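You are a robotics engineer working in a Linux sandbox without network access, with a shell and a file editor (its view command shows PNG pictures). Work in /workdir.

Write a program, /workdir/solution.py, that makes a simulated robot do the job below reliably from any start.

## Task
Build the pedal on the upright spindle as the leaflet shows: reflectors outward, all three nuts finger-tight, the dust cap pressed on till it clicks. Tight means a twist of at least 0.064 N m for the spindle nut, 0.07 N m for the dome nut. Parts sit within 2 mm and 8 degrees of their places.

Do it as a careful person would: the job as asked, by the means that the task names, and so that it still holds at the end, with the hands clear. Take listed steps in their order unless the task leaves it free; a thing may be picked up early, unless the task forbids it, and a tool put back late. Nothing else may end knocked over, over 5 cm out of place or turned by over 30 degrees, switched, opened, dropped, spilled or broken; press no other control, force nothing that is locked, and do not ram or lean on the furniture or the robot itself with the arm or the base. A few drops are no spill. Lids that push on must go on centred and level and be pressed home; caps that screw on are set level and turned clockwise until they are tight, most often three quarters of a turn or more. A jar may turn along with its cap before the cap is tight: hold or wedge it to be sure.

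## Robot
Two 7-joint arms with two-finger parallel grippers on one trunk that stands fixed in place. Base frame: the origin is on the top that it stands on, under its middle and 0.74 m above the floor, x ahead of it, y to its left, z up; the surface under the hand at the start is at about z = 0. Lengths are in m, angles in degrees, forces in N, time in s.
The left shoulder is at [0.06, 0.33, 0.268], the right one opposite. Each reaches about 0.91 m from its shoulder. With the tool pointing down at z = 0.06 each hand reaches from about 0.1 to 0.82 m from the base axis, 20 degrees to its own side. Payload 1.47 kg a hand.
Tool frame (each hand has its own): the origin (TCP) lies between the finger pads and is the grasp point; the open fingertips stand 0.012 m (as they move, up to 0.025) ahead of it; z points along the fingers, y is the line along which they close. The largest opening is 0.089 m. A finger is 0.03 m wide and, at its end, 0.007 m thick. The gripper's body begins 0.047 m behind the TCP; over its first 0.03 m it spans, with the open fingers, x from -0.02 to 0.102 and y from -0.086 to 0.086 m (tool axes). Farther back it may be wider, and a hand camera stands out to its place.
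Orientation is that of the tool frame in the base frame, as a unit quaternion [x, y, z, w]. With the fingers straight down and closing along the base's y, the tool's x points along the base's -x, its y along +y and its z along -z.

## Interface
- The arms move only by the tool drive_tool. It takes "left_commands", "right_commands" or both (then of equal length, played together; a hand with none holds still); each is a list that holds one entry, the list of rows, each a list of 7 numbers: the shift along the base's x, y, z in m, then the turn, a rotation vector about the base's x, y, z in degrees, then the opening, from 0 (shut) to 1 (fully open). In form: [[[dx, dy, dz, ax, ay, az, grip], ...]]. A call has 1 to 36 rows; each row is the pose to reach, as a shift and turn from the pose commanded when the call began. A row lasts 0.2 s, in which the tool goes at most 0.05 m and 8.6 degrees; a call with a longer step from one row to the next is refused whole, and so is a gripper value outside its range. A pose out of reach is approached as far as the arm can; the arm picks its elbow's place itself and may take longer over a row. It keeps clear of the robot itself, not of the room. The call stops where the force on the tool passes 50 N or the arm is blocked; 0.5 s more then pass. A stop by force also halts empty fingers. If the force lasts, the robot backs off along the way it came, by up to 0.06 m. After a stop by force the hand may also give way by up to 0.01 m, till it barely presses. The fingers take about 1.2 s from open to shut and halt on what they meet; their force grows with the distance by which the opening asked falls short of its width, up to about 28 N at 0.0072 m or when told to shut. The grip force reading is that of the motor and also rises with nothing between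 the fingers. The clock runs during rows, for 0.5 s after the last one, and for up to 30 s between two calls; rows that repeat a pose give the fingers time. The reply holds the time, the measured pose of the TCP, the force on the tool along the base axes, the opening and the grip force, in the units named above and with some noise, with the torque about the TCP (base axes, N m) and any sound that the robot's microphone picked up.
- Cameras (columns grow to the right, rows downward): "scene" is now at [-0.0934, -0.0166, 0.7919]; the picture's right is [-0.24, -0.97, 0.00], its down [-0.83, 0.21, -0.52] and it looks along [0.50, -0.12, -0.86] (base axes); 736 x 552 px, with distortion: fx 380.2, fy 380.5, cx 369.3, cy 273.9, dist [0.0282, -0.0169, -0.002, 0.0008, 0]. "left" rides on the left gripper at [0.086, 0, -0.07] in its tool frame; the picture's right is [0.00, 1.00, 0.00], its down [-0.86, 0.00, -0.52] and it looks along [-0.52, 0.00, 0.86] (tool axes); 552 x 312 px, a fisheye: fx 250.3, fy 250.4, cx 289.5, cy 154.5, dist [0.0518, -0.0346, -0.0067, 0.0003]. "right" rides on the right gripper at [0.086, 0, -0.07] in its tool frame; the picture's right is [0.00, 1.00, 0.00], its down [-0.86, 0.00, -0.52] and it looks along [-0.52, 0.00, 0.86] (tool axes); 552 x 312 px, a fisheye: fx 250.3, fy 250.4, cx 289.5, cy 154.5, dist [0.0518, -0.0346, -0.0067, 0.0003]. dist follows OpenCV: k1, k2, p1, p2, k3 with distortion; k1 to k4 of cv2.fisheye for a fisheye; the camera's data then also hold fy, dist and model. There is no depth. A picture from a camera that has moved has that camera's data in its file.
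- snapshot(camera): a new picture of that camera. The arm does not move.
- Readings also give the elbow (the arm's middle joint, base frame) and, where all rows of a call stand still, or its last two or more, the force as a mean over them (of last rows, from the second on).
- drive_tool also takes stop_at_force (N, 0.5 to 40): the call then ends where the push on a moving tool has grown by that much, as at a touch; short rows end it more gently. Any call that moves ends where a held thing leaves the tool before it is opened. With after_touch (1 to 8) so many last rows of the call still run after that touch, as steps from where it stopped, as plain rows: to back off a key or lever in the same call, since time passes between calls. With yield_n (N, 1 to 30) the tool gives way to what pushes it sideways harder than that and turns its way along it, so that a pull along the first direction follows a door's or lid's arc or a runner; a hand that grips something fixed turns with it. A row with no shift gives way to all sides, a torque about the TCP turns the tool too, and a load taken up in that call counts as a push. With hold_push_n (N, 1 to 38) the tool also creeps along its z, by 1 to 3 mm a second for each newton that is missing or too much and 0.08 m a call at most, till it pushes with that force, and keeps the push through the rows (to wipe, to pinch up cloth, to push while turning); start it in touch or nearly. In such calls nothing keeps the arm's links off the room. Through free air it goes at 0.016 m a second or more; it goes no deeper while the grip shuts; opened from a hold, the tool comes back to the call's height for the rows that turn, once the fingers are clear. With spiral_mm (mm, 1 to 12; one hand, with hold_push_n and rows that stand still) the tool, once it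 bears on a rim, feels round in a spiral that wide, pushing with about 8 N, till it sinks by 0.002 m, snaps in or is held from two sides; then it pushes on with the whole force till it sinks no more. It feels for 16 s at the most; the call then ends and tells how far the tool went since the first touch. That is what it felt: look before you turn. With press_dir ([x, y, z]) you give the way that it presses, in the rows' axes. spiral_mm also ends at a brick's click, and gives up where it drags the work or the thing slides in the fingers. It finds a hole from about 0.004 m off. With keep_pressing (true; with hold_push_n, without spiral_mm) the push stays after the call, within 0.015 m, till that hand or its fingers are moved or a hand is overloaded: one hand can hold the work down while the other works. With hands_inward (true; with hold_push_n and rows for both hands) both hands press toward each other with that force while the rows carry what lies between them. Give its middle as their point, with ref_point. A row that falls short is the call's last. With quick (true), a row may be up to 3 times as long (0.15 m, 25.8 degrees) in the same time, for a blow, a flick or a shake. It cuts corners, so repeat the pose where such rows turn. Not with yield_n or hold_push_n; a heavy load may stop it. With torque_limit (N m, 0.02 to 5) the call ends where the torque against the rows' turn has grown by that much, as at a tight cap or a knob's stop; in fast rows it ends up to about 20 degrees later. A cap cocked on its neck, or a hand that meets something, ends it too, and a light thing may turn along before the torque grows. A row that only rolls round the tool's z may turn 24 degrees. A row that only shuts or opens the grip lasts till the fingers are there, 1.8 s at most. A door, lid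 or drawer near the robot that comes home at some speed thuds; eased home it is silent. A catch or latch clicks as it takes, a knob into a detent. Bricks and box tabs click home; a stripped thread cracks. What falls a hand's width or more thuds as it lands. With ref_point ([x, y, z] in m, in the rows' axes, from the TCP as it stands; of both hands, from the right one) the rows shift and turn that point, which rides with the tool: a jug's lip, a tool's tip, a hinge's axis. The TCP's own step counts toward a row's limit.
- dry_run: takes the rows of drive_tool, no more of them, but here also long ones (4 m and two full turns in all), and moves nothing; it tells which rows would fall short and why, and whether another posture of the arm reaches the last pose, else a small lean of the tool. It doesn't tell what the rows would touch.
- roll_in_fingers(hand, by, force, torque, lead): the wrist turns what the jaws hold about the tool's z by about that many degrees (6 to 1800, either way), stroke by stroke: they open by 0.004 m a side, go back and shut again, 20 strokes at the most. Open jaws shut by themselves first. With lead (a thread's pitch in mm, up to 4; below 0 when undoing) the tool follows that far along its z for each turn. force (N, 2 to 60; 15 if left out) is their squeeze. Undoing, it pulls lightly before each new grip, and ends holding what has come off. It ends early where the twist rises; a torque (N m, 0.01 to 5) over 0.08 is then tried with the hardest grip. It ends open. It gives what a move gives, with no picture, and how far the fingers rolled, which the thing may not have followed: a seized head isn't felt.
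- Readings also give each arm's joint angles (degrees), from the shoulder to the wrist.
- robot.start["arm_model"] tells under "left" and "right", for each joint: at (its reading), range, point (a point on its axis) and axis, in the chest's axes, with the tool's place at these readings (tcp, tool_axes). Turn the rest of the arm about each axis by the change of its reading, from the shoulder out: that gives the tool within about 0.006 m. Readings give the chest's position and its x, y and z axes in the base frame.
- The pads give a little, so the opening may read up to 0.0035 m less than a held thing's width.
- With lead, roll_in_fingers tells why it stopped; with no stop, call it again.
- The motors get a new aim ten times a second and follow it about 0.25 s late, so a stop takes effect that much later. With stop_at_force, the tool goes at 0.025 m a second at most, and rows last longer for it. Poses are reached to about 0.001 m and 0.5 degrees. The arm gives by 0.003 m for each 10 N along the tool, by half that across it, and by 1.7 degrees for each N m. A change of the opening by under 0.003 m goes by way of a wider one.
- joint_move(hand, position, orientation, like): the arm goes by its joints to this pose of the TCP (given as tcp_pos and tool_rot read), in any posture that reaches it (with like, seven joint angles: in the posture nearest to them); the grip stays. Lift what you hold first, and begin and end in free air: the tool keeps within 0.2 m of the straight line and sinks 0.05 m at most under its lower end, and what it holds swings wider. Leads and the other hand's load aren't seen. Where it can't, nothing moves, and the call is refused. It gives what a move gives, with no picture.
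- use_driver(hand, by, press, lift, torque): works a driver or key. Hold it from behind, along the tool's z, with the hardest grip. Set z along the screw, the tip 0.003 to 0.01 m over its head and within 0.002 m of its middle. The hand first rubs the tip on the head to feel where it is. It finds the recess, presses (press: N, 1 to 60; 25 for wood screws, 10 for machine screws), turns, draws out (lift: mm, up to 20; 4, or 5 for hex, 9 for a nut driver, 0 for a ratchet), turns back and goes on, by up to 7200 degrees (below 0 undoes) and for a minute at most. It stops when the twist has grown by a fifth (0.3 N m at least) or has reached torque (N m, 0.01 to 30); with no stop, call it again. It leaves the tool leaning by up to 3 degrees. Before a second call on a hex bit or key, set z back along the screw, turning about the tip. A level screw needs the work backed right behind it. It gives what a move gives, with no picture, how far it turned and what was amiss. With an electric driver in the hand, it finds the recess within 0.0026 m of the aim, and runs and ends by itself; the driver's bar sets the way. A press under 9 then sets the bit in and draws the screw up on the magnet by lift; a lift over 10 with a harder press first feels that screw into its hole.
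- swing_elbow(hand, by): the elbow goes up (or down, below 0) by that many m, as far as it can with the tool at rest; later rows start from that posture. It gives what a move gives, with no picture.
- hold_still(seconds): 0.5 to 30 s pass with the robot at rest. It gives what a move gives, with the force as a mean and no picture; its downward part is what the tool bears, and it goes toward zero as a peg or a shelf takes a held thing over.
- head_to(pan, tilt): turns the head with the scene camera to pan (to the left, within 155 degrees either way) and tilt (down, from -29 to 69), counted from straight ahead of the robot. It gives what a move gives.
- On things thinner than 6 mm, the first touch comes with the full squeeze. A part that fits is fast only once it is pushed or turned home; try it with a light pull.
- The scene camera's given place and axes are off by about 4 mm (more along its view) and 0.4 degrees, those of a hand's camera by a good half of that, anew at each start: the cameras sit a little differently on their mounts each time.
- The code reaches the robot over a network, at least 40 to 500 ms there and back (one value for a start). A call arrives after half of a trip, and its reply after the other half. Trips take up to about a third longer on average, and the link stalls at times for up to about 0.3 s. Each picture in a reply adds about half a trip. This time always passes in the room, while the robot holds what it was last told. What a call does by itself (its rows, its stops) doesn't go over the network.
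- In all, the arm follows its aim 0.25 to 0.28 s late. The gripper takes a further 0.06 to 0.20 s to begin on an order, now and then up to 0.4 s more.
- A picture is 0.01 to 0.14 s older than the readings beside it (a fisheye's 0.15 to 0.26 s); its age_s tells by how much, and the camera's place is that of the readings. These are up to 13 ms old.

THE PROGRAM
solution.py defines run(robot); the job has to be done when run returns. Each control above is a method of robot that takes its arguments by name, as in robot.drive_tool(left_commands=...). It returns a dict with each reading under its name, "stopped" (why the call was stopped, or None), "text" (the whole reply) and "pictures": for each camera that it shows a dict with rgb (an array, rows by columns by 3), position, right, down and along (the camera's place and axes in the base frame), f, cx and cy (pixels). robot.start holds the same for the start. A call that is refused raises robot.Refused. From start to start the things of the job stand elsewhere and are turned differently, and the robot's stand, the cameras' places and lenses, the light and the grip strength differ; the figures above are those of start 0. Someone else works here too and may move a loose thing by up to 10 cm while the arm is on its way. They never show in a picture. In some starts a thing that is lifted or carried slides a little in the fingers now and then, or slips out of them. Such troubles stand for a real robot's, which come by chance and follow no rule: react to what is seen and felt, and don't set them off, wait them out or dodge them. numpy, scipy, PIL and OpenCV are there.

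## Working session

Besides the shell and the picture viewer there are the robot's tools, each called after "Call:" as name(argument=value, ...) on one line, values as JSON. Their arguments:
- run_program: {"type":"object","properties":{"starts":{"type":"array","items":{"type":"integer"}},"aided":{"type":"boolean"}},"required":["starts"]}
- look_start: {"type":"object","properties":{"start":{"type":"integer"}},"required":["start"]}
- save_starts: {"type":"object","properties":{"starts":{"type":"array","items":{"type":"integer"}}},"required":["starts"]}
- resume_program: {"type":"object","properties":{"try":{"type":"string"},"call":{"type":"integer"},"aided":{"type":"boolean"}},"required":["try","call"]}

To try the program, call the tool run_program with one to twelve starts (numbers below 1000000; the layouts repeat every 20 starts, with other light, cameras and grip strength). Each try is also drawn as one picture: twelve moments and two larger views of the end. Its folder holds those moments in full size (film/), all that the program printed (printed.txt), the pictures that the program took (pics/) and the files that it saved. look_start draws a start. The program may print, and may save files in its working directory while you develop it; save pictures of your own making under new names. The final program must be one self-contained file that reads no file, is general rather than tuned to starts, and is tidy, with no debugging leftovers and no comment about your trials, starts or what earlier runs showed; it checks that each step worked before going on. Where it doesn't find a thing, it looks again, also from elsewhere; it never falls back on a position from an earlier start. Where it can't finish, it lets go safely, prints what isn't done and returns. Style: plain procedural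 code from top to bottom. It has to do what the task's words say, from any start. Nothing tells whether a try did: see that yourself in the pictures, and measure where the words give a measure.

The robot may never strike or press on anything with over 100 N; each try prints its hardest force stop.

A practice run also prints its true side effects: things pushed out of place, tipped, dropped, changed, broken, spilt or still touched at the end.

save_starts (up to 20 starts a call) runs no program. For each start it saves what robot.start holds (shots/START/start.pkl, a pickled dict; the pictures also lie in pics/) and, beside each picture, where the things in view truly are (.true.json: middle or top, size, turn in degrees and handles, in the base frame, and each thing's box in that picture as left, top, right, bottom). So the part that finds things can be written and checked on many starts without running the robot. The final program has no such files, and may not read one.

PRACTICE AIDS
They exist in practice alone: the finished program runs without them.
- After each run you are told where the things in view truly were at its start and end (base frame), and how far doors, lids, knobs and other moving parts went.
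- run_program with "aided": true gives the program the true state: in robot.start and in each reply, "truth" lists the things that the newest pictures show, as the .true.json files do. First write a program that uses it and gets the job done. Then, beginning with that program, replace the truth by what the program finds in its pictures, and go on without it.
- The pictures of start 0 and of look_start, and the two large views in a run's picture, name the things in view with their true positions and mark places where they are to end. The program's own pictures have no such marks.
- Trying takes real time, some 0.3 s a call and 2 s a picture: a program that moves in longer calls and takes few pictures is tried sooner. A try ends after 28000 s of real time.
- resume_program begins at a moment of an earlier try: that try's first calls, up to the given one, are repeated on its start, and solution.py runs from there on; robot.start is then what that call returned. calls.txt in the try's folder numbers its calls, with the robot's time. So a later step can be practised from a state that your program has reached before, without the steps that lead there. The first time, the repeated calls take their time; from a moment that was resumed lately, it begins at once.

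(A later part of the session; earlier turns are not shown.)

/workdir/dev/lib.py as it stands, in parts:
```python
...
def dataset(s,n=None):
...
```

```bash
cd /workdir; cat src/c_shapes.py src/d_find.py; cat dev/lib.py
```

```text
# ---------------------------------------------------------------- shapes

def ring(diameter, z, x=0.0, y=0.0, corners=32):
    angles = np.arange(corners) * 2 * np.pi / corners
    return np.c_[x + diameter / 2 * np.cos(angles), y + diameter / 2 * np.sin(angles), np.full(corners, z)]


def cylinder(diameter, foot, top, x=0.0, y=0.0, corners=32):
    return np.vstack([ring(diameter, foot, x, y, corners), ring(diameter, top, x, y, corners)])


def hexagon(across_flats, foot, top, x=0.0, y=0.0):
    """A hexagonal prism with two flats facing along y."""
    return cylinder(across_flats / np.cos(np.pi / 6), foot, top, x, y, 6)


def block(length, width, foot, top, x=0.0, y=0.0, chamfer=0.0):
    corners = [(length / 2 - chamfer, width / 2), (length / 2, width / 2 - chamfer)]
    return np.array([(x + i * a, y + j * b, z) for a, b in corners for i in (-1, 1) for j in (-1, 1)
                     for z in (foot, top)])


def edge_samples(start, end, normal, other_normal, spacing):
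    """Rows of point, direction and the normals of the two faces that meet along the edge."""
    length = np.linalg.norm(end - start)
    count = max(1, round(length / spacing))
    return [(start + (end - start) * (k + 0.5) / count, (end - start) / length, normal, other_normal)
            for k in range(count)]


def make_shape(pieces, marks=(), spacing=2.5):
    """A shape from convex pieces, each given by its corners, and closed lines drawn on upper (+1) or lower (-1) faces."""
    hulls = [ConvexHull(piece) for piece in pieces]
    solids = [np.unique(np.round(hull.equations, 5), axis=0) for hull in hulls]
    edges = []
    for hull, solid in zip(hulls, solids):
        own = []
        for face, neighbours in enumerate(hull.neighbors):
            for other in neighbours[neighbours > face]:
                normals = hull.equations[[face, other], :3]
                if normals[0] @ normals[1] < 0.9999:
                    ends = hull.points[np.intersect1d(hull.simplices[face], hull.simplices[other])]
                    own += edge_samples(*ends, *normals, spacing)
        own = np.array(own)
        edges.append(own[distance_to([other for other in solids if other is not solid], own[:, 0]) > 0.05])
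    for line, facing in marks:
        edges += [np.array(edge_samples(start, end, facing * UP, facing * UP, spacing))
                  for start, end in zip(line, np.roll(line, -1, 0))]
    return SimpleNamespace(edges=np.vstack(edges), solids=solids, corners=np.vstack(pieces))


def distance_to(solids, points):
    """How far the points are outside the nearest solid (at least; below zero inside of it)."""
    nearest = np.full(len(points), 1e3)
    for planes in solids:
        nearest = np.minimum(nearest, (points @ planes[:, :3].T + planes[:, 3]).max(1))
    return nearest


def solids_at(shape, pose):
    return [planes @ inverse(pose) for planes in shape.solids]


def hidden_by(solids, points, eye_point):
    hidden = np.zeros(len(points), bool)
    for planes in solids:
        outside = points @ planes[:, :3].T + planes[:, 3] + 0.15
        rate = (eye_point - points) @ planes[:, :3].T + 1e-9
        crossing = -outside / rate
        hidden |= np.where(rate > 0, crossing, 1.0).min(1) > np.where(rate < 0, crossing, 0.0).max(1).clip(0)
    return hidden


ROD_RADIUS, SPINDLE_TOP, BOARD_TOP, STAND_TOP = 29.0, 131.0, 10.0, 6.0
SLOT = np.array([(12, 6.5), (10.3, 6.5), (10.3, 8.3), (6.6, 8.3), (6.6, -8.3), (10.3, -8.3), (10.3, -6.5), (12, -6.5)])

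STAND_FITTINGS = ([block(29.7, 37.3, STAND_TOP, 22.3), cylinder(7.8, 22.3, SPINDLE_TOP - 1, corners=24), cylinder(17.8, 33, 36.2)]
                  + [hexagon(9.7, STAND_TOP, 10.3, x, y) for x in (-25, 25) for y in (-35, 35)])
STAND = make_shape([block(70, 90, 0, STAND_TOP)] + STAND_FITTINGS, spacing=4)
STAND_DETAIL = make_shape(STAND_FITTINGS, spacing=2)
STAND_DETAIL.edges = STAND_DETAIL.edges[STAND_DETAIL.edges[:, 0, 2] > 9.9]
LEAFLET = make_shape([np.array([(x, y, z) for x, z in ((0, 0), (134, 265), (193, 0)) for y in (-210, 210)], float)],
                     spacing=8)
LEAFLET.edges = LEAFLET.edges[LEAFLET.edges[:, 0, 0] < 0.506 * LEAFLET.edges[:, 0, 2] + 1]
LARGE_BEARING = make_shape([cylinder(22, 0, 6)], [(ring(d, z), side) for d in (10, 13.4, 18.8)
                                                  for z, side in ((6, 1), (0, -1))])
SMALL_BEARING = make_shape([cylinder(16, 0, 5, corners=24)], [(ring(8.2, z, corners=20), side)
                                                              for z, side in ((5, 1), (0, -1))])
WASHER = make_shape([cylinder(15, 0, 1.8, corners=24)], [(ring(8.4, z, corners=20), side)
                                                         for z, side in ((1.8, 1), (0, -1))])
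SPINDLE_NUT = make_shape([hexagon(13, 0, 6.5)], [(ring(8.4, z, corners=20), side)
                                                 for z, side in ((6.5, 1), (0, -1))], spacing=1.5)
BARREL = make_shape([block(86, 29, 8, 10.5, chamfer=1.5), cylinder(21, 10.5, 83.5), cylinder(26, 0, 8)]
                    + [cylinder(5, 10.5, 81.5, x, corners=16) for x in (-ROD_RADIUS, ROD_RADIUS)],
                    [(ring(16.5, 83.5), 1)], spacing=3.5)
TREAD = make_shape([block(18.6, 24, 0, 62, -2.7), block(5.4, 3.7, 0, 62, 9.3, 10.15), block(5.4, 3.7, 0, 62, 9.3, -10.15),
                    block(1.7, 1.8, 0, 62, 11.15, 7.4), block(1.7, 1.8, 0, 62, 11.15, -7.4)],
                   [(ring(6, z, corners=12), side) for z, side in ((62, 1), (0, -1))])
REFLECTOR = make_shape([block(3, 16, 0, 61)])
END_PLATE = make_shape([block(86, 29, 0, 2.5, chamfer=1.5)],
                       [(line, side) for z, side in ((2.5, 1), (0, -1))
                        for line in (ring(22, z), ring(5.9, z, -ROD_RADIUS, corners=12), ring(5.9, z, ROD_RADIUS, corners=12))],
                       spacing=3.5)
DOME_NUT = make_shape([hexagon(11, 0, 8.5), np.vstack([ring(10.4 * np.cos(a), 8.5 + 4.7 * np.sin(a), corners=16)
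                                                       for a in (0, 0.45, 0.9, 1.35)])],
                      [(ring(5, 0, corners=10), -1)], spacing=1.8)
DUST_CAP = make_shape([np.vstack([cylinder(25, 0, 18), ring(14, 19.5)])], [(ring(21, 0), -1)])


# ---------------------------------------------------------------- fitting shapes to pictures

def seen_edges(view, shape, pose, blockers=()):
    """The shape's edge samples that the view can show: their numbers, pixels, normals and whether on the outline."""
    camera_point = apply(inverse(pose), eye(view))
    points, along, first, second = shape.edges.transpose(1, 0, 2)
    facing = [((camera_point - points) * normal).sum(1) > 0 for normal in (first, second)]
    bend = (first * second).sum(1)
    outline = facing[0] != facing[1]
    numbers = np.flatnonzero(outline | (facing[0] & facing[1] & ((bend < 0.6) | (bend > 0.99995))))
    numbers = numbers[~hidden_by(shape.solids, points[numbers], camera_point)]
    placed = apply(pose, points[numbers])
    pixels = project(view, placed)
    way = project(view, apply(pose, points[numbers] + 0.1 * along[numbers])) - pixels
    normals = way[:, ::-1] * [1, -1] / (np.linalg.norm(way, axis=1, keepdims=True) + 1e-9)
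    keep = (sample(view.open_sight, pixels) > 0.99) & ~hidden_by(blockers, placed, eye(view))
    return numbers[keep], pixels[keep], normals[keep], outline[numbers[keep]]


def nearest_edges(view, pixels, normals, reach):
    """How far along each normal the clearest edge within reach lies, and its contrast."""
    steps = np.arange(-reach - 1, reach + 1.01, 0.25)
    lines = pixels[:, None] + normals[:, None] * steps[:, None]
    beside = 0.8 * normals[:, None, ::-1] * [1, -1]
    profile = sum(sample(view.light, lines + k * beside, cv2.INTER_CUBIC) for k in (-1, 0, 1)) / 3
    gain = 68 / (np.abs(profile[..., 0]).mean(1, keepdims=True) + 0.02) ** 0.55
    slope, steps = np.linalg.norm(profile[:, 4:] - profile[:, :-4], axis=2) * gain, steps[3:-3]
    before, here, after = slope[:, :-2], slope[:, 1:-1], slope[:, 2:]
    peaks = here * (here >= before) * (here >= after)
    best = np.arange(len(pixels)), (peaks * np.exp(-(steps / reach) ** 2)).argmax(1)
    bend = np.minimum(before[best] - 2 * here[best] + after[best], -1e-6)
    return steps[best[1]] + 0.125 * np.clip((before[best] - after[best]) / bend, -2, 2), peaks[best]


def fit(views, shape, placed, spreads, reaches=(4, 2.5, 1.5, 1.2), blockers=()):
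    """The pose placed(*values) whose edges meet the pictures' edges; spreads tell how far values may be from zero."""
    values = np.zeros(len(spreads))
    for reach in reaches:
        pose, found = placed(*values), []
        for view in views:
            numbers, pixels, normals, outline = seen_edges(view, shape, pose, blockers)
            if len(numbers) > 3:
                offsets, contrast = nearest_edges(view, pixels, normals, reach)
                weights = np.sqrt(np.clip(contrast - 2.5, 0, 20) / 20) * np.where(outline, 1.0, 0.6)
                found.append((view, shape.edges[numbers, 0], pixels + normals * offsets[:, None], normals * weights[:, None]))
        scale = max(0.3, reach / 5)

        def errors(trial):
            pose = placed(*trial)
            misses = [((project(view, apply(pose, points)) - targets) * normals).sum(1)
                      for view, points, targets, normals in found]
            softened = [np.sign(miss) * scale * np.sqrt(np.log1p((miss / scale) ** 2)) for miss in misses]
            return np.concatenate([*softened, 0.5 * trial / spreads])

        values = least_squares(errors, values, method="lm", max_nfev=6 * (len(values) + 1)).x
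    return placed(*values)


def edge_match(views, shape, pose, moves=np.zeros((1, 3)), blockers=()):
    """How well the pictures' edges follow the shape's, from about 0 to 1, with the pose shifted by each of the moves."""
    total, count = np.zeros(len(moves)), 8.0
    for view in views:
        numbers, pixels, normals, outline = seen_edges(view, shape, pose, blockers)
        if len(numbers) > 3:
            points = apply(pose, shape.edges[numbers, 0])
            weights = np.where(outline, 1.0, 0.5)
            doubled = np.c_[normals[:, 0] ** 2 - normals[:, 1] ** 2, 2 * normals[:, 0] * normals[:, 1]]
            grain = sample(view.grain, project(view, np.float32(points + moves[:, None])))
            total += np.einsum("mpc,pc->m", grain, doubled * weights[:, None])
            count += weights.sum()
    return total / count


# ---------------------------------------------------------------- the parts

# A tone is what sets a part off from the wood, as weights of lightness, warmth and greenness, and the
# lowest and highest that these three can be on the part.
BLACK = (-1.6, 0, 0), (-2.0, -0.3, -0.03), (-0.3, 0.05, 0.03)
GUNMETAL = (-1.6, 0, 0), (-1.0, -0.2, -0.03), (-0.3, 0.3, 0.03)
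STEEL = (0, -6, 0), (-0.45, -0.3, -0.035), (0.5, 0.1, 0.02)
RED_SEAL = (0, 0, -12), (-0.5, -0.1, -0.13), (0.2, 0.3, -0.03)
BRASS = (0, 0, 9), (-0.4, 0.2, 0.04), (0.3, 0.7, 0.2)
AMBER = (0, 2.2, 0), (-0.7, 0.4, -0.03), (0.2, 1.6, 0.2)


def rest(pose, height, footprint, period, holder=None):
    """One way for a part to rest: its pose on the ground, and the height and size of its section that is looked for.

    period is the turn after which it looks the same (0 if round); holder is the height of its foot on its own holder.
    """
    return SimpleNamespace(pose=pose, height=height, footprint=footprint, period=period, holder=holder)


def lying(length, height, roll=0.0):
    """On its side, with its axis along x."""
    return shift(-length / 2, 0, height) @ turn(y=90) @ turn(z=roll)


def kind(name, shape, tone, rests, count=1):
    return SimpleNamespace(name=name, shape=shape, tone=tone, rests=rests, count=count)


UPRIGHT = np.eye(4)
KINDS = {entry.name: entry for entry in [
    kind("end plate", END_PLATE, STEEL, [rest(UPRIGHT, 2.5, (86, 29), 180, holder=18)]),
    kind("barrel", BARREL, STEEL, [rest(UPRIGHT, 10.5, (86, 29), 180)]),
    kind("tread", TREAD, BLACK, [rest(UPRIGHT, 45, (24, 24), 360), rest(lying(62, 12), 14, (62, 24), 180)], count=2),
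    kind("dust cap", DUST_CAP, BLACK, [rest(UPRIGHT, 10, (22, 22), 0)]),
    kind("reflector", REFLECTOR, AMBER, [rest(UPRIGHT, 40, (6, 16), 180, holder=10)], count=2),
    kind("large bearing", LARGE_BEARING, RED_SEAL, [rest(UPRIGHT, 6, (19, 19), 0, holder=22)]),
    kind("small bearing", SMALL_BEARING, RED_SEAL, [rest(UPRIGHT, 5, (14, 14), 0, holder=22)]),
    kind("washer", WASHER, BRASS, [rest(UPRIGHT, 2, (13, 13), 0, holder=22)]),
    kind("spindle nut", SPINDLE_NUT, GUNMETAL, [rest(UPRIGHT, 5, (13, 13), 60, holder=22)]),
    kind("dome nut", DOME_NUT, STEEL, [rest(UPRIGHT, 8, (10, 10), 60), rest(lying(13, 5.5, 30), 7, (10, 10), 360)], count=2)]}

room = SimpleNamespace(stand=None, leaflets=[], parts=[], views=[])


# ---------------------------------------------------------------- finding things

MAP_STEP = 2.0
MAP_LEVELS = np.array([3, 9, 19, 26, 50])


def leaflet_solids():
    return [planes for pose in room.leaflets for planes in solids_at(LEAFLET, pose)]


def colour_map(views, low, high, z, step=MAP_STEP):
    """The views' middle colour at each spot of a level plane, and the number of views that see the spot."""
    spots = np.float32(plane(low, high, step, z))
    coarse = spots[::4, ::4]
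    colours, seen = [], []
    for view in views:
        pixels = project(view, spots)
        blocked = hidden_by(leaflet_solids(), coarse.reshape(-1, 3), eye(view)).reshape(coarse.shape[:2])
        blocked = np.kron(blocked, np.ones((4, 4), bool))[:spots.shape[0], :spots.shape[1]]
        seen.append((sample(view.open_sight, pixels) > 0.99) & ~blocked)
        colours.append(np.where(seen[-1][..., None], sample(view.colour, pixels), np.inf))
    count = np.sum(seen, 0)
    ordered = np.sort(colours, 0)
    middle = [np.take_along_axis(ordered, rank[None, ..., None], 0)[0] for rank in ((count - 1).clip(0) // 2, count // 2)]
    return np.where(count[..., None] > 0, (middle[0] + middle[1]) / 2, 0).astype(np.float32), count


def is_wood(colour):
    return (colour[..., 0] > -0.6) & (colour[..., 1] > -0.05) & (colour[..., 1] < 0.45) & (np.abs(colour[..., 2]) < 0.04)


def mean_over(image, mask):
    return cv2.filter2D(image, -1, np.float32(mask / mask.sum()))


def turned_axes(reach, step, angle):
    """Coordinates along and across a direction, on a square of cells."""
    x, y = np.mgrid[-int(reach / step):int(reach / step) + 1, -int(reach / step):int(reach / step) + 1] * step
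    cosine, sine, _ = heading(angle)
    return x * cosine + y * sine, y * cosine - x * sine


def peaks(responses, spacing, least, most):
    """The cells with the best responses of a stack, and the layer that each is on."""
    best = np.max(responses, 0)
    cells = np.argwhere((best == ndimage.maximum_filter(best, spacing)) & (best > least))
    cells = cells[np.argsort(-best[tuple(cells.T)])[:most]]
    return [(best[i, j], np.array([i, j]), np.argmax([layer[i, j] for layer in responses])) for i, j in cells]


def likely_spots(colour, usable, tone, footprint, most):
    """Cells and turns at which a rectangle has the tone and stands out from the wood or the stand round it."""
    length, width = footprint
    weights, lowest, highest = map(np.float32, tone)
    strength = colour @ weights
    ground = np.float32(is_wood(colour) | (colour[..., 1] < -0.35))
    turns = np.arange(0, 180, 10) if length != width else [0]
    responses = []
    for angle in turns:
        along, across = turned_axes(np.hypot(length, width) / 2 + 9, MAP_STEP, angle)
        beyond_end, beyond_side = np.abs(along) - length / 2, np.abs(across) - width / 2
        outside = np.maximum(beyond_end, beyond_side)
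        band = (outside > 2) & (outside < 8)
        sides = [band & (beyond_end >= beyond_side) & (along * sign > 0) for sign in (-1, 1)]
        sides += [band & (beyond_end < beyond_side) & (across * sign > 0) for sign in (-1, 1)]
        inner = mean_over(colour, outside < 0)
        around = [mean_over(strength, side) for side in sides]
        contrast = inner @ weights - (np.sum(around, 0) - np.min(around, 0)) / 3
        off_tone = np.maximum(lowest - inner, inner - highest).clip(0) @ np.float32([5, 12, 60])
        responses.append(np.tanh(1.5 * contrast) * np.exp(-off_tone) * (0.15 + mean_over(ground, band)) * usable)
    return [(score, cell * MAP_STEP, turns[layer])
            for score, cell, layer in peaks(responses, max(5, int(width / MAP_STEP)), 0.08, most)]


def nearest_views(views, point, count):
    """The nearest views that have the point in open sight."""
    point = np.array([point], float)
    showing = [view for view in views if sample(view.open_sight, project(view, point))[0] > 0.99
               and not hidden_by(leaflet_solids(), point, eye(view))[0]]
    return sorted(showing, key=lambda view: np.linalg.norm(eye(view) - point))[:count]


def level_moves(reach, step):
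    return plane((-reach, -reach), (reach + 0.1, reach + 0.1), step, 0).reshape(-1, 3)


def best_match(views, shape, poses, moves, blockers=()):
    scores = [edge_match(views, shape, pose, moves, blockers) for pose in poses]
    which, move = np.unravel_index(np.argmax(scores), np.shape(scores))
    return scores[which][move], shift(*moves[move]) @ poses[which]


def find_stand(views, low, high):
    """The blue plate with a spindle on it, or None."""
    colour, count = colour_map(views, low, high, STAND_TOP)
    blue = np.float32((colour[..., 1] < -0.35) & (count > 1))
    turns = np.arange(-90, 90, 5)
    responses = []
    for angle in turns:
        along, across = turned_axes(70, MAP_STEP, angle)
        outside = np.maximum(np.abs(along) - 35, np.abs(across) - 45)
        responses.append(mean_over(blue, outside < 0) - mean_over(blue, (outside > 0) & (outside < 8)))
    found = []
    for _, cell, layer in peaks(responses, 40, 0.3, 3):
        spot = shift(*(low + cell * MAP_STEP))
        found.append(best_match(nearest_views(views, spot[:3, 3], 8), STAND,
                                [spot @ turn(z=turns[layer] + more) for more in (-8, -4, 0, 4, 8)], level_moves(12, 1.5)))
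    score, pose = max(found, key=lambda entry: entry[0], default=(0, None))
    return pose if score > 0.13 else None


def calibrate(views, stand):
    """Fits the camera's mount along with the stand, whose heights are known; returns the stand's pose."""
    for shape, reaches in ((STAND, (6, 4, 3, 2)), (STAND_DETAIL, (2, 1.5, 1.2))):
        mount, before = camera.mount, stand

        def placed(x, y, yaw, *error):
            camera.mount = mount @ shift(*error[:3]) @ turn(*error[3:])
            return shift(x, y) @ before @ turn(z=yaw)

        stand = fit(views, shape, placed, [9, 9, 5, 4, 4, 4, 0.5, 0.5, 0.5], reaches)
    return stand


def find_leaflets(views, low, high):
    """The leaning cards, by the long straight edge where their paper meets the table."""
    step = 4.0
    colour, count = colour_map(views, low, high, 0, step)
    paper = np.float32(np.where(count > 0, (colour[..., 1] < -0.05) & (colour[..., 0] > -0.4), 0.4))
    turns = np.arange(-30, 31, 2)
    responses = []
    for angle in turns:
        behind, along = turned_axes(240, step, angle)
        within, beside = np.abs(along) < 210, (np.abs(along) > 210) & (np.abs(along) < 234)
        responses.append(mean_over(paper, within & (behind > 0) & (behind < 16))
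                         - mean_over(paper, within & (behind < 0) & (behind > -16))
                         - 0.3 * mean_over(paper, beside & (behind > 0) & (behind < 16)))
    poses = []
    for _, cell, layer in peaks(responses, (40, 150), 0.35, 4):
        rough = shift(*(low + cell * step)) @ turn(z=turns[layer])
        _, rough = best_match(views, LEAFLET, [rough], plane((-4, -60), (5, 61), 2, 0).reshape(-1, 3) @ rough[:3, :3].T)
        poses.append(fit(views, LEAFLET, lambda x, y, yaw: rough @ shift(x, y) @ turn(z=yaw), [20, 20, 5], (6, 4, 2)))
    return poses
import glob,pickle,sys,os,time
from PIL import Image
exec(''.join(open(f).read() for f in sorted(glob.glob('/workdir/src/*.py'))))
def save(name,im,sc=1):
    im=np.clip(im,0,255).astype('uint8')
    if sc!=1: im=cv2.resize(im,None,fx=sc,fy=sc,interpolation=cv2.INTER_CUBIC if sc>1 else cv2.INTER_AREA)
    Image.fromarray(im).save('/workdir/pics/'+name+'.png')
def tile(ims,cols):
    ims=[np.repeat(i[...,None],3,2) if i.ndim==2 else i for i in ims]
    h=max(i.shape[0] for i in ims);w=max(i.shape[1] for i in ims)
    ims=[np.pad(i,((0,h-i.shape[0]+2),(0,w-i.shape[1]+2),(0,0))) for i in ims]
    while len(ims)%cols: ims.append(ims[0]*0)
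    return np.vstack([np.hstack(ims[i:i+cols]) for i in range(0,len(ims),cols)])
import json
def dataset(s,n=None):
    d=pickle.load(open(glob.glob(f'/workdir/runs/01[56]_start{s}/survey.pkl')[0],'rb'))
    camera.table_colour=None; camera.mount=np.eye(4)
    if 'arm' in globals(): arm.base=np.array([60.,-330,0])
    V=[make_view(*o) for o in d['pics'][:n]]
    learn_table_colour(V[:15])
    T={}
    for c in('scene','left','right'):
        for t in json.load(open(f'/workdir/shots/{s}/pics/000_{c}.true.json'))['things']: T[(t['name'],tuple(np.round(t['centre'],2)))]=t
    for t in d['truth']: T[(t['name'],tuple(np.round(t['centre'],2)))]=t
    return V,list(T.values())
def overlay(v,things,centre,w=60,px=300,blockers=()):
    """upright crop round centre (w mm wide) with the shapes' edges"""
    c=eye(v); d=np.array(centre,float)-c; D=np.linalg.norm(d); d/=D
    r=np.cross(d,[0,0,1]); r/=np.linalg.norm(r); u=np.cross(r,d)
    s=np.linspace(-w/2,w/2,px)
    im=sample(v.rgb,project(v,np.array(centre)+s[None,:,None]*r-s[:,None,None]*u),cv2.INTER_CUBIC)
    im=np.ascontiguousarray(((im.clip(0,255)/255.)**0.7*255).astype('uint8'))
    for shape,pose in things:
        n,_,_,o=seen_edges(v,shape,pose,blockers)
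        q=apply(pose,shape.edges[n,0])-c; q=q*(D/(q@d))[:,None]
        for a,b,oo in zip((q@r/w+.5)*(px-1),(.5-q@u/w)*(px-1),o): cv2.circle(im,(int(a*16),int(b*16)),13,(255,0,0) if oo else (0,255,0),-1,cv2.LINE_AA,4)
    return im.astype(float)
def rv(P): return Rotation.from_matrix(P[:3,:3]).as_rotvec(degrees=True)
def subshape(shape,test):
    return SimpleNamespace(edges=shape.edges[test(*shape.edges[:,0].T)],solids=shape.solids)
def dims(V,shape,P,test,c=(0,0,0),iso=False,usez=True,reaches=(2.5,2,1.5,1.2),blockers=()):
    sub=subshape(shape,test); out=[0]
    ext=np.ptp(sub.edges[:,0],axis=0)
    def placed(a,b,z):
        if iso: b=a*ext[1]/ext[0]
        out[0]=(ext[0]+a,ext[1]+b,z*usez)
        return P@shift(*c)@shift(z=z*usez)@np.diag([1+a/ext[0],1+b/ext[1],1,1])@shift(*-np.array(c))
    fit(V,sub,placed,[9,9,9],reaches,blockers); return out[0]
```

```bash
cd /workdir; cat dev/t10.py; echo ----; cat dev/t8.py; echo ----; cat dev/s1.py; echo; cat > dev/t11.py <<'E'
from lib import *
V,T=dataset(0)
for t in T: print(t['name'],np.round(np.array(t['centre'])*1000,1),{k:v for k,v in t.items() if k not in('name','centre','box')})
E
cd dev; python3 t11.py
```

```text
exec(open('/workdir/dev/lib.py').read())
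np.set_printoptions(linewidth=200,suppress=True)
for s in range(int(sys.argv[1]),20,2):
    V,T=dataset(s); t0=time.time(); room.leaflets=[]
    P=find_stand(V[:15],np.array([100,-650]),np.array([560,200])); t1=time.time()
    P=calibrate(V,P); t2=time.time()
    L=find_leaflets(V,np.array([100,-1100]),np.array([800,700]))
    pickle.dump((camera.mount,P,L),open(f'data/cal{s}.pkl','wb'))
    o=[]
    for Q in L:
        c=apply(Q,[96.5,0,0])[:2]; d=[c-np.array(t['centre'][:2])*1000 for t in T if t['name']=='leaflet']; d=min(d,key=np.linalg.norm)
        o.append((np.round(d if np.linalg.norm(d)<100 else c).astype(int).tolist(),round(float(edge_match(V,LEAFLET,Q)[0]),2)))
    print(s,np.round(P[:2,3],1),round(edge_match(V[15:],STAND,P)[0],2),o,np.round(np.diff([t0,t1,t2,time.time()])))
----
exec(open('/workdir/dev/lib.py').read())
np.set_printoptions(linewidth=200,suppress=True)
N={'end plate':'pedal end plate','barrel':'pedal barrel','tread':'rubber tread','reflector':'amber reflector','washer':'brass washer'}
low,high=np.array([-30,-700]),np.array([600,220])
for s in range(20):
    V,T=dataset(s); camera.mount,P=pickle.load(open(f'data/cal{s}.pkl','rb')); t0=time.time()
    maps={}; line=''
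    for k in KINDS.values():
        C=[]
        for r in k.rests:
            for z0 in ([r.holder] if r.holder else [0,10]):
                z=5*round((z0+r.height)/5)
                if z not in maps: maps[z]=colour_map(V,low,high,z)
                m,c=maps[z]
                C+=[(sc,p+low,a) for sc,p,a in footprint_matches(m@np.float32(k.colour),r.footprint,30) if c[tuple((p/2).astype(int))]>=3]
        C.sort(key=lambda c:-c[0]); U=[]
        for c in C:
            if all(np.linalg.norm(c[1]-u[1])>12 for u in U): U.append(c)
        line+=' '+k.name[:3]+':'
        for t in T:
            if t['name']==N.get(k.name,k.name):
                d=[np.linalg.norm(u[1]-np.array(t['centre'][:2])*1000) for u in U]; i=int(np.argmin(d))
                line+='%d(%.1f%s)'%(i,U[i][0],' d%d'%d[i] if d[i]>4 else '')
    print(s,line,round(time.time()-t0))
----

import pickle
def run(robot):
    arm.robot=robot; arm.reading=robot.start; arm.aim=measured()
    arm.base=np.array([60.,-330,0])
    L=measured('left')
    ps=between(L,hand_pose([250,450,350],30))
    arm.reading=robot.drive_tool(left_commands=[rows_for(L,ps,[89]*len(ps))])
    out=[];truth={}
    def look(P):
        ps=way_across(arm.aim,P)
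        s=drive(ps+[P])
        r=robot.snapshot(camera='right')
        out.append((r['pictures']['right'],measured(),gap()))
        for t in r.get('truth',[]): truth[(t['name'],tuple(np.round(t['centre'],2)))]=t
        if s: print(P[:3,3],hand_yaw(P),np.round(arm.reading['right_joint angles']).astype(int).tolist(),s)
    V=[(400,-150,-15),(400,50,0),(220,50,0),(230,-130,0),(240,-150,-180),(240,50,-180),(420,50,-180),(420,-150,-180),(420,-350,-180),(280,-340,-180),(250,-550,-180),
       (420,-550,-180),(400,-350,30),(400,-550,10),(230,-550,0)]
    for x,y,yaw in V: look(hand_pose([x,y,300],yaw))
    W=[make_view(*o) for o in out]; learn_table_colour(W)
    c=[r for r in rough_stand(W) if r[2]<20][0]; print(np.round(c))
    S=np.array([c[1],c[2],0]); az=bearing(S-arm.base)
    drive(way_across(arm.aim,hand_pose(S+[0,0,300],az+30)))
    for k in range(6):
        y=az+30+60*k
        look(hand_pose(S+[0,0,(175,210)[k%2]]+heading(y+90)*(30,-30,0)[k%3],y))
    pickle.dump(dict(pics=out,truth=list(truth.values())),open('survey.pkl','wb'))

large bearing [286.  59.  25.] {'size': [0.022, 0.022, 0.006], 'yaw': -90.0, 'tilt': 0, 'foot_top_z': [0.022, 0.028]}
pedal barrel [420.  25.  52.] {'size': [0.086, 0.029, 0.083], 'yaw': -90.0, 'tilt': 0, 'foot_top_z': [0.01, 0.093]}
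small bearing [286.  -9.  25.] {'size': [0.016, 0.016, 0.005], 'yaw': -90.0, 'tilt': 0, 'foot_top_z': [0.022, 0.027]}
brass washer [346.  59.  23.] {'size': [0.015, 0.015, 0.002], 'yaw': -90.0, 'tilt': 0, 'foot_top_z': [0.022, 0.024]}
pedal end plate [ 295. -258.   19.] {'size': [0.086, 0.029, 0.002], 'yaw': -87.0, 'tilt': 0, 'foot_top_z': [0.018, 0.021]}
rubber tread [ 486. -225.   31.] {'size': [0.024, 0.024, 0.062], 'yaw': -55.0, 'tilt': 0, 'foot_top_z': [0.0, 0.062]}
amber reflector [ 350. -287.   41.] {'size': [0.003, 0.016, 0.061], 'yaw': 3.0, 'tilt': 0, 'foot_top_z': [0.01, 0.071]}
rubber tread [ 453. -128.   31.] {'size': [0.024, 0.024, 0.062], 'yaw': 159.0, 'tilt': 0, 'foot_top_z': [0.0, 0.062]}
amber reflector [ 347. -223.   41.] {'size': [0.003, 0.016, 0.061], 'yaw': 3.0, 'tilt': 0, 'foot_top_z': [0.01, 0.071]}
spindle nut [346.  -9.  25.] {'size': [0.013, 0.015, 0.006], 'yaw': -90.0, 'tilt': 0, 'foot_top_z': [0.022, 0.028]}
dust cap [240. -89.  10.] {'size': [0.025, 0.025, 0.02], 'yaw': 60.0, 'tilt': 0, 'foot_top_z': [0.0, 0.02]}
dome nut [ 362. -359.    7.] {'size': [0.011, 0.013, 0.013], 'yaw': 98.0, 'tilt': 0, 'foot_top_z': [0.0, 0.013]}
dome nut [ 501. -139.    7.] {'size': [0.011, 0.013, 0.013], 'yaw': -40.0, 'tilt': 0, 'foot_top_z': [0.0, 0.013]}
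spoke guard [451. 160.  77.] {'size': [0.142, 0.142, 0.002], 'yaw': -90.0, 'tilt': 88, 'foot_top_z': [0.006, 0.148]}
shiny twenty-eight-tooth sprocket [403. 160.  65.] {'size': [0.117, 0.117, 0.002], 'yaw': -90.0, 'tilt': 88, 'foot_top_z': [0.006, 0.123]}
shiny sixteen-tooth sprocket [354. 160.  41.] {'size': [0.069, 0.069, 0.002], 'yaw': -90.0, 'tilt': 88, 'foot_top_z': [0.006, 0.075]}
leaflet [ 630. -139.  133.] {'size': [0.42, 0.193, 0.265], 'yaw': -92.0, 'tilt': 0, 'foot_top_z': [0.0, 0.265]}
peg board [ 327. -256.   12.] {'size': [0.124, 0.2, 0.024], 'yaw': -87.0, 'tilt': 0, 'foot_top_z': [0.0, 0.024]}
lockring [253. 450.   7.] {'size': [0.038, 0.038, 0.014], 'yaw': -90.0, 'tilt': 0, 'foot_top_z': [0.0, 0.014]}
shiny twenty-tooth sprocket [306. 160.  49.] {'size': [0.085, 0.085, 0.002], 'yaw': -90.0, 'tilt': 88, 'foot_top_z': [0.006, 0.091]}
shiny twelve-tooth sprocket [257. 162.  33.] {'size': [0.053, 0.053, 0.002], 'yaw': -90.0, 'tilt': 90, 'foot_top_z': [0.005, 0.061]}
axle end cap [253. 370.  10.] {'size': [0.019, 0.019, 0.02], 'yaw': -90.0, 'tilt': 0, 'foot_top_z': [0.0, 0.02]}
white seal [ 184. -505.   19.] {'size': [0.116, 0.058, 0.002], 'yaw': -90.0, 'tilt': 0, 'foot_top_z': [0.018, 0.021]}
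leaflet [ 447. -660.  133.] {'size': [0.42, 0.193, 0.265], 'yaw': -90.0, 'tilt': 0, 'foot_top_z': [0.0, 0.265]}
ribbed board [ 148. -505.    9.] {'size': [0.124, 0.156, 0.018], 'yaw': -90.0, 'tilt': 0, 'foot_top_z': [0.0, 0.018]}
red reflector [ 100. -535.   22.] {'size': [0.052, 0.044, 0.007], 'yaw': -90.0, 'tilt': 0, 'foot_top_z': [0.018, 0.025]}
peg board [358.  25.  19.] {'size': [0.124, 0.2, 0.038], 'yaw': -90.0, 'tilt': 0, 'foot_top_z': [0.0, 0.038]}
```

View /workdir/start0/pics/000_scene.png

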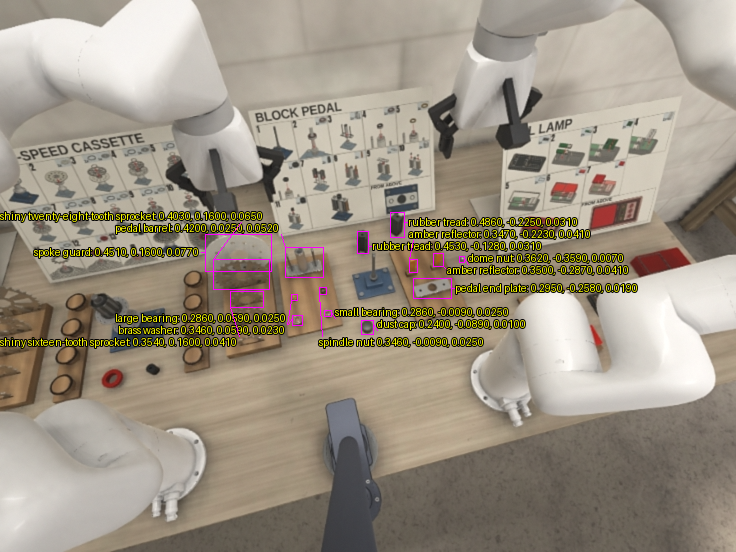

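```bash
cd /workdir; cat dev/base.py; cat dev/e9.py; cat dev/mont.py dev/last.sh
```

```text
import numpy as np, cv2, pickle
from scipy.spatial.transform import Rotation as Rot
DOWN = np.diag([-1.0, 1.0, -1.0])
CAM_T = np.array([0.086, 0, -0.07])
S = {}
def rz(a): return Rot.from_euler('z', a, degrees=True).as_matrix()
def ry(a): return Rot.from_euler('y', a, degrees=True).as_matrix()
def rx(a): return Rot.from_euler('x', a, degrees=True).as_matrix()
def init(robot):
    S['robot']=robot; S['r']=robot.start; S['n']=0
    S['grip']={h:min(1,robot.start[h+'_opening']/0.089) for h in ('left','right')}
    S['cmd']={h:pose(h) for h in ('left','right')}
def pose(h):
    r=S['r']; return np.array(r[h+'_tcp_pos']), Rot.from_quat(r[h+'_tool_rot']).as_matrix()
def rep(tag,h):
    r=S['r']
    print(tag,'t',r['time_s'],np.round(np.array(r[h+'_tcp_pos'])*1000,1),'F',r.get(h+'_mean force',r[h+'_ft_force']),'T',r[h+'_wrist_torque'],'o',r[h+'_opening'],r[h+'_gripper_force'],(r['stopped'] or '')[:75],
      {k:v for k,v in r.items() if not k.startswith(('left','right','chest','head','text','time','truth','pict','stopped'))} or '')
def move(h,p=None,R=None,grip=None,step=0.04,ang=8,hold=1,quiet=True,**kw):
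    p0,R0=S['cmd'][h]
    p=p0 if p is None else np.array(p,float); R=R0 if R is None else R
    if grip is not None: S['grip'][h]=grip
    d=p-p0; rv=Rot.from_matrix(R@R0.T).as_rotvec(degrees=True)
    n=int(max(1,np.ceil(np.linalg.norm(d)/step),np.ceil(np.linalg.norm(rv)/ang)))
    rows=[[*map(float,d*k/n),*map(float,rv*k/n),S['grip'][h]] for k in range(1,n+1)]
    rows+= [rows[-1]]*hold
    r=S['r']=S['robot'].drive_tool(**{h+'_commands':[rows[:36]]},**kw)
    S['cmd'][h]=(p,R)
    if r['stopped'] or 'hold_push_n' in kw or 'yield_n' in kw: S['cmd'][h]=pose(h); quiet=False
    if not quiet: rep('move',h)
    return r
def snap(c,name=None):
    r=S['robot'].snapshot(camera=c)
    if name: pickle.dump(r,open(name+'.pkl','wb'))
    return r
def look(h,target,dist,yaw=0,tilt=0,off=0,name=None,safe=0.2):
    R=rz(yaw)@ry(-tilt)@DOWN
    a=np.radians(31.2-off)
    along=R@np.array([-np.sin(a),0,np.cos(a)])
    c=np.array(target)-dist*along
    p=c-R@CAM_T
    p0,R0=S['cmd'][h]
    if p0[2]<safe-0.002: move(h,[p0[0],p0[1],safe],hold=0)
    move(h,[p[0],p[1],max(safe,p[2])],R,hold=2)
    if p[2]<safe: move(h,p,R,step=0.03,hold=2)
    snap(h,name)
def tip(o): 
    return 0.025-0.013*(max(o-0.012,0)/0.077)**2.2
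def servo(h,p,R=None,tol=0.0003,n=8,zt=0.0006):
    p=np.array(p,float)
    move(h,p,R,hold=0,step=0.02)
    for k in range(n):
        e=p-pose(h)[0]
        if np.hypot(*e[:2])<tol and abs(e[2])<zt: break
        move(h,S['cmd'][h][0]+0.6*e,hold=0)
    print('servo',k,np.round((p-pose(h)[0])*1000,1))
def goto(h,p,R,safe=0.19,grip=None):
    p0,R0=S['cmd'][h]
    if p0[2]<safe-0.002: move(h,[p0[0],p0[1],safe],hold=0,step=0.03)
    move(h,[p[0],p[1],safe],R,hold=0,grip=grip)
    move(h,p,R,step=0.03,hold=0)
def grip(h,w):
    move(h,grip=w/0.089,hold=0); rep('grip %.1f'%(w*1000),h)
def rel(h,d,**kw):
    return move(h,S['cmd'][h][0]+np.array(d),**kw)
def truth(name):
    print('   ',[ (t['centre'],t['yaw'],t['tilt']) for t in S['r'].get('truth',[]) if t['name']==name])
def call(name,h,**kw):
    S['r']=getattr(S['robot'],name)(hand=h,**kw); S['cmd'][h]=pose(h); rep(name,h); S['grip'][h]=S['r'][h+'_opening']/0.089

def T(name,near=None):
    c=[t for t in S['r'].get('truth',[]) if t['name']==name]
    if near is not None: c.sort(key=lambda t:np.linalg.norm(np.array(t['centre'][:2])-near[:2]))
    return c[0] if c else None
def tr(*names):
    print('   ',[(n[-7:],[round(v*1000) for v in t['centre']],t['yaw'],t['tilt']) for n in names for t in S['r'].get('truth',[]) if t['name']==n and np.linalg.norm(np.array(t['centre'][:2])-SP)<0.06])
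def push(h,n=8,rows=5,**kw):
    r=S['r']=S['robot'].drive_tool(**{h+'_commands':[[[0,0,0,0,0,0,S['grip'][h]]]*rows]},hold_push_n=n,**kw)
    S['cmd'][h]=pose(h); rep('push',h)
def insert(h,xy,zc,zend,R,sp=2,n=8,f=4):
    """zc: TCP height at first contact"""
    servo(h,[*xy,zc+0.003],R,tol=0.0005,n=4,zt=0.002)
    r=move(h,[*S['cmd'][h][0][:2],zend],step=0.004,stop_at_force=f,quiet=False)
    for k in range(2):
        if pose(h)[0][2]<zend+0.003: break
        push(h,n,spiral_mm=sp)
SP=np.array([0.3483,-0.1301])
def pick(h,P,z,R,w,safe=0.19):
    goto(h,[*P,z+0.025],R,grip=(w+0.012)/0.089,safe=safe)
    servo(h,[*P,z],tol=0.0004,n=5)
    grip(h,0)
    return pose(h)[0]-[*P,z]
def yawR(a): return rz((a+320)%360-320)@DOWN
def turn(h,R,p=None):
    move(h,p,rz(-140)@DOWN,hold=0); move(h,R=R,hold=0)
def side_dir(h,side):
    snap(h); b=T('pedal barrel')['yaw']; a=b if side<0 else b+180
    return a,np.array([np.cos(np.radians(a)),np.sin(np.radians(a))])
def run(robot):
    init(robot)
    move('left',[0.3,0.3,0.35],DOWN)
    h='right'
    move(h,[0.35,-0.125,0.3],DOWN)
    R=DOWN
    print('large'); pick(h,[0.2863,0.0592],0.046,R,0.022)
    goto(h,[*SP,0.165],R); insert(h,SP,0.155,0.088,R); grip(h,0.03); 
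    print('barrel'); R=rz(-90)@DOWN
    pick(h,[0.420,0.0248],0.085,R,0.022)
    goto(h,[*SP,0.215],R,safe=0.22); insert(h,SP,0.206,0.114,R); grip(h,0.03); snap(h); tr('pedal barrel','large bearing'); 
    print('small'); R=DOWN
    pick(h,[0.2863,-0.0092],0.0475,R,0.016)
    goto(h,[*SP,0.165],R); insert(h,SP,0.158,0.143,R); snap(h); tr('small bearing'); grip(h,0.022); tr('small bearing')
    print('washer')
    pick(h,[0.3463,0.0594],0.0445,R,0.015)
    goto(h,[*SP,0.165],R); insert(h,SP,0.154,0.144,R); grip(h,0.021); snap(h); tr('brass washer','small bearing')
    print('nut')
    pick(h,[0.3463,-0.0092],0.047,R,0.015)
    goto(h,[*SP,0.165],R); insert(h,SP,0.156,0.154,R); snap(h); tr('spindle nut')
    for k in range(2):
        call('roll_in_fingers',h,by=1800,lead=1.25,force=15,torque=0.12); tr('spindle nut','brass washer','small bearing','pedal barrel')
        if S['r']['stopped']: break
    goto(h,[*SP,0.19],rz(-90)@DOWN); snap(h); 
    for P,yaw,side in (([0.4532,-0.1282],159.3,1),([0.4863,-0.2254],-55,-1)):
        print('tread')
        turn(h,yawR(yaw-180)); pick(h,P,0.066,yawR(yaw-180),0.024); rel(h,[0,0,0.135])
        turn(h,yawR(90*side-180),[*(SP+[0,0.029*side]),0.2]); a,u=side_dir(h,side)
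        insert(h,SP+0.029*u,0.184,0.112,yawR(a-180)); snap(h); tr('rubber tread','pedal barrel')
        grip(h,0.032); tr('rubber tread','pedal barrel'); rel(h,[0,0,0.09])
    for P,side in (([0.3473,-0.2233],1),([0.3503,-0.2872],-1)):
        print('refl')
        turn(h,yawR(3)); pick(h,P,0.083,yawR(3),0.016); rel(h,[0,0,0.12])
        turn(h,yawR(90*side-180),[*(SP+[0,0.0375*side]),0.2]); a,u=side_dir(h,side)
        insert(h,SP+0.0375*u,0.1815,0.135,yawR(a-180)); snap(h); tr('amber reflector','pedal barrel')
        grip(h,0.024); snap(h); tr('amber reflector','pedal barrel'); rel(h,[0,0,0.07])
    print('plate')
    turn(h,yawR(-87)); pick(h,[0.2953,-0.258],0.040,yawR(-87),0.029); rel(h,[0,0,0.14])
    move(h,[*SP,0.17]); a,u=side_dir(h,1)
    insert(h,SP,0.1415,0.131,yawR(a-180)); snap(h); tr('pedal end plate','pedal barrel')
    grip(h,0.036); snap(h); tr('pedal end plate','pedal barrel'); rel(h,[0,0,0.06])
    for P,yaw,side in (([0.362,-0.359],98,1),([0.501,-0.139],-40,-1)):
        print('dome')
        y=(yaw+90+30)%60-30
        turn(h,yawR(y)); pick(h,P,0.0275,yawR(y),0.013); rel(h,[0,0,0.14])
        turn(h,yawR(90*side-180),[*(SP+[0,0.029*side]),0.165]); a,u=side_dir(h,side)
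        insert(h,SP+0.029*u,0.145,0.142,yawR(a-180)); snap(h); tr('dome nut','pedal barrel')
        for k in range(3):
            call('roll_in_fingers',h,by=1200,lead=0.8,force=15,torque=0.12); tr('dome nut','pedal barrel')
            if S['r']['stopped']: break
        rel(h,[0,0,0.05]); snap(h); tr('dome nut','pedal barrel')
    print('cap')
    turn(h,yawR(-90)); pick(h,[0.2402,-0.0888],0.031,yawR(-90),0.025); rel(h,[0,0,0.14])
    move(h,[*SP,0.17]); a,u=side_dir(h,1)
    insert(h,SP,0.152,0.147,yawR(a-180)); snap(h); tr('dust cap')
    push(h,25,rows=10);  tr('dust cap')
    grip(h,0.035); rel(h,[0,0,0.04]); grip(h,0.0); rel(h,[0,0,-0.03],stop_at_force=4,quiet=False); push(h,30,rows=10); tr('dust cap')
    rel(h,[0,0,0.04],grip=1)
    for yaw in (0,-90): look(h,[*SP,0.09],0.16,yaw,25,8,'end%d'%yaw)
import sys,numpy as np
from PIL import Image,ImageDraw
# mont.py out cols scale rot files...
out,cols,sc,rot=sys.argv[1],int(sys.argv[2]),float(sys.argv[3]),int(sys.argv[4])
ims=[]
for f in sys.argv[5:]:
    im=Image.open(f).convert('RGB')
    if rot: im=im.rotate(180)
    im=im.resize((int(im.width*sc),int(im.height*sc)),Image.LANCZOS)
    ImageDraw.Draw(im).text((2,2),f.split('/')[-1],fill=(255,255,0))
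    ims.append(im)
w=max(i.width for i in ims);h=max(i.height for i in ims)
M=Image.new('RGB',(w*cols,h*((len(ims)+cols-1)//cols)))
for k,i in enumerate(ims): M.paste(i,(w*(k%cols),h*(k//cols)))
M.save(out)
ls -d /workdir/runs/* | tail -${1:-1}
```

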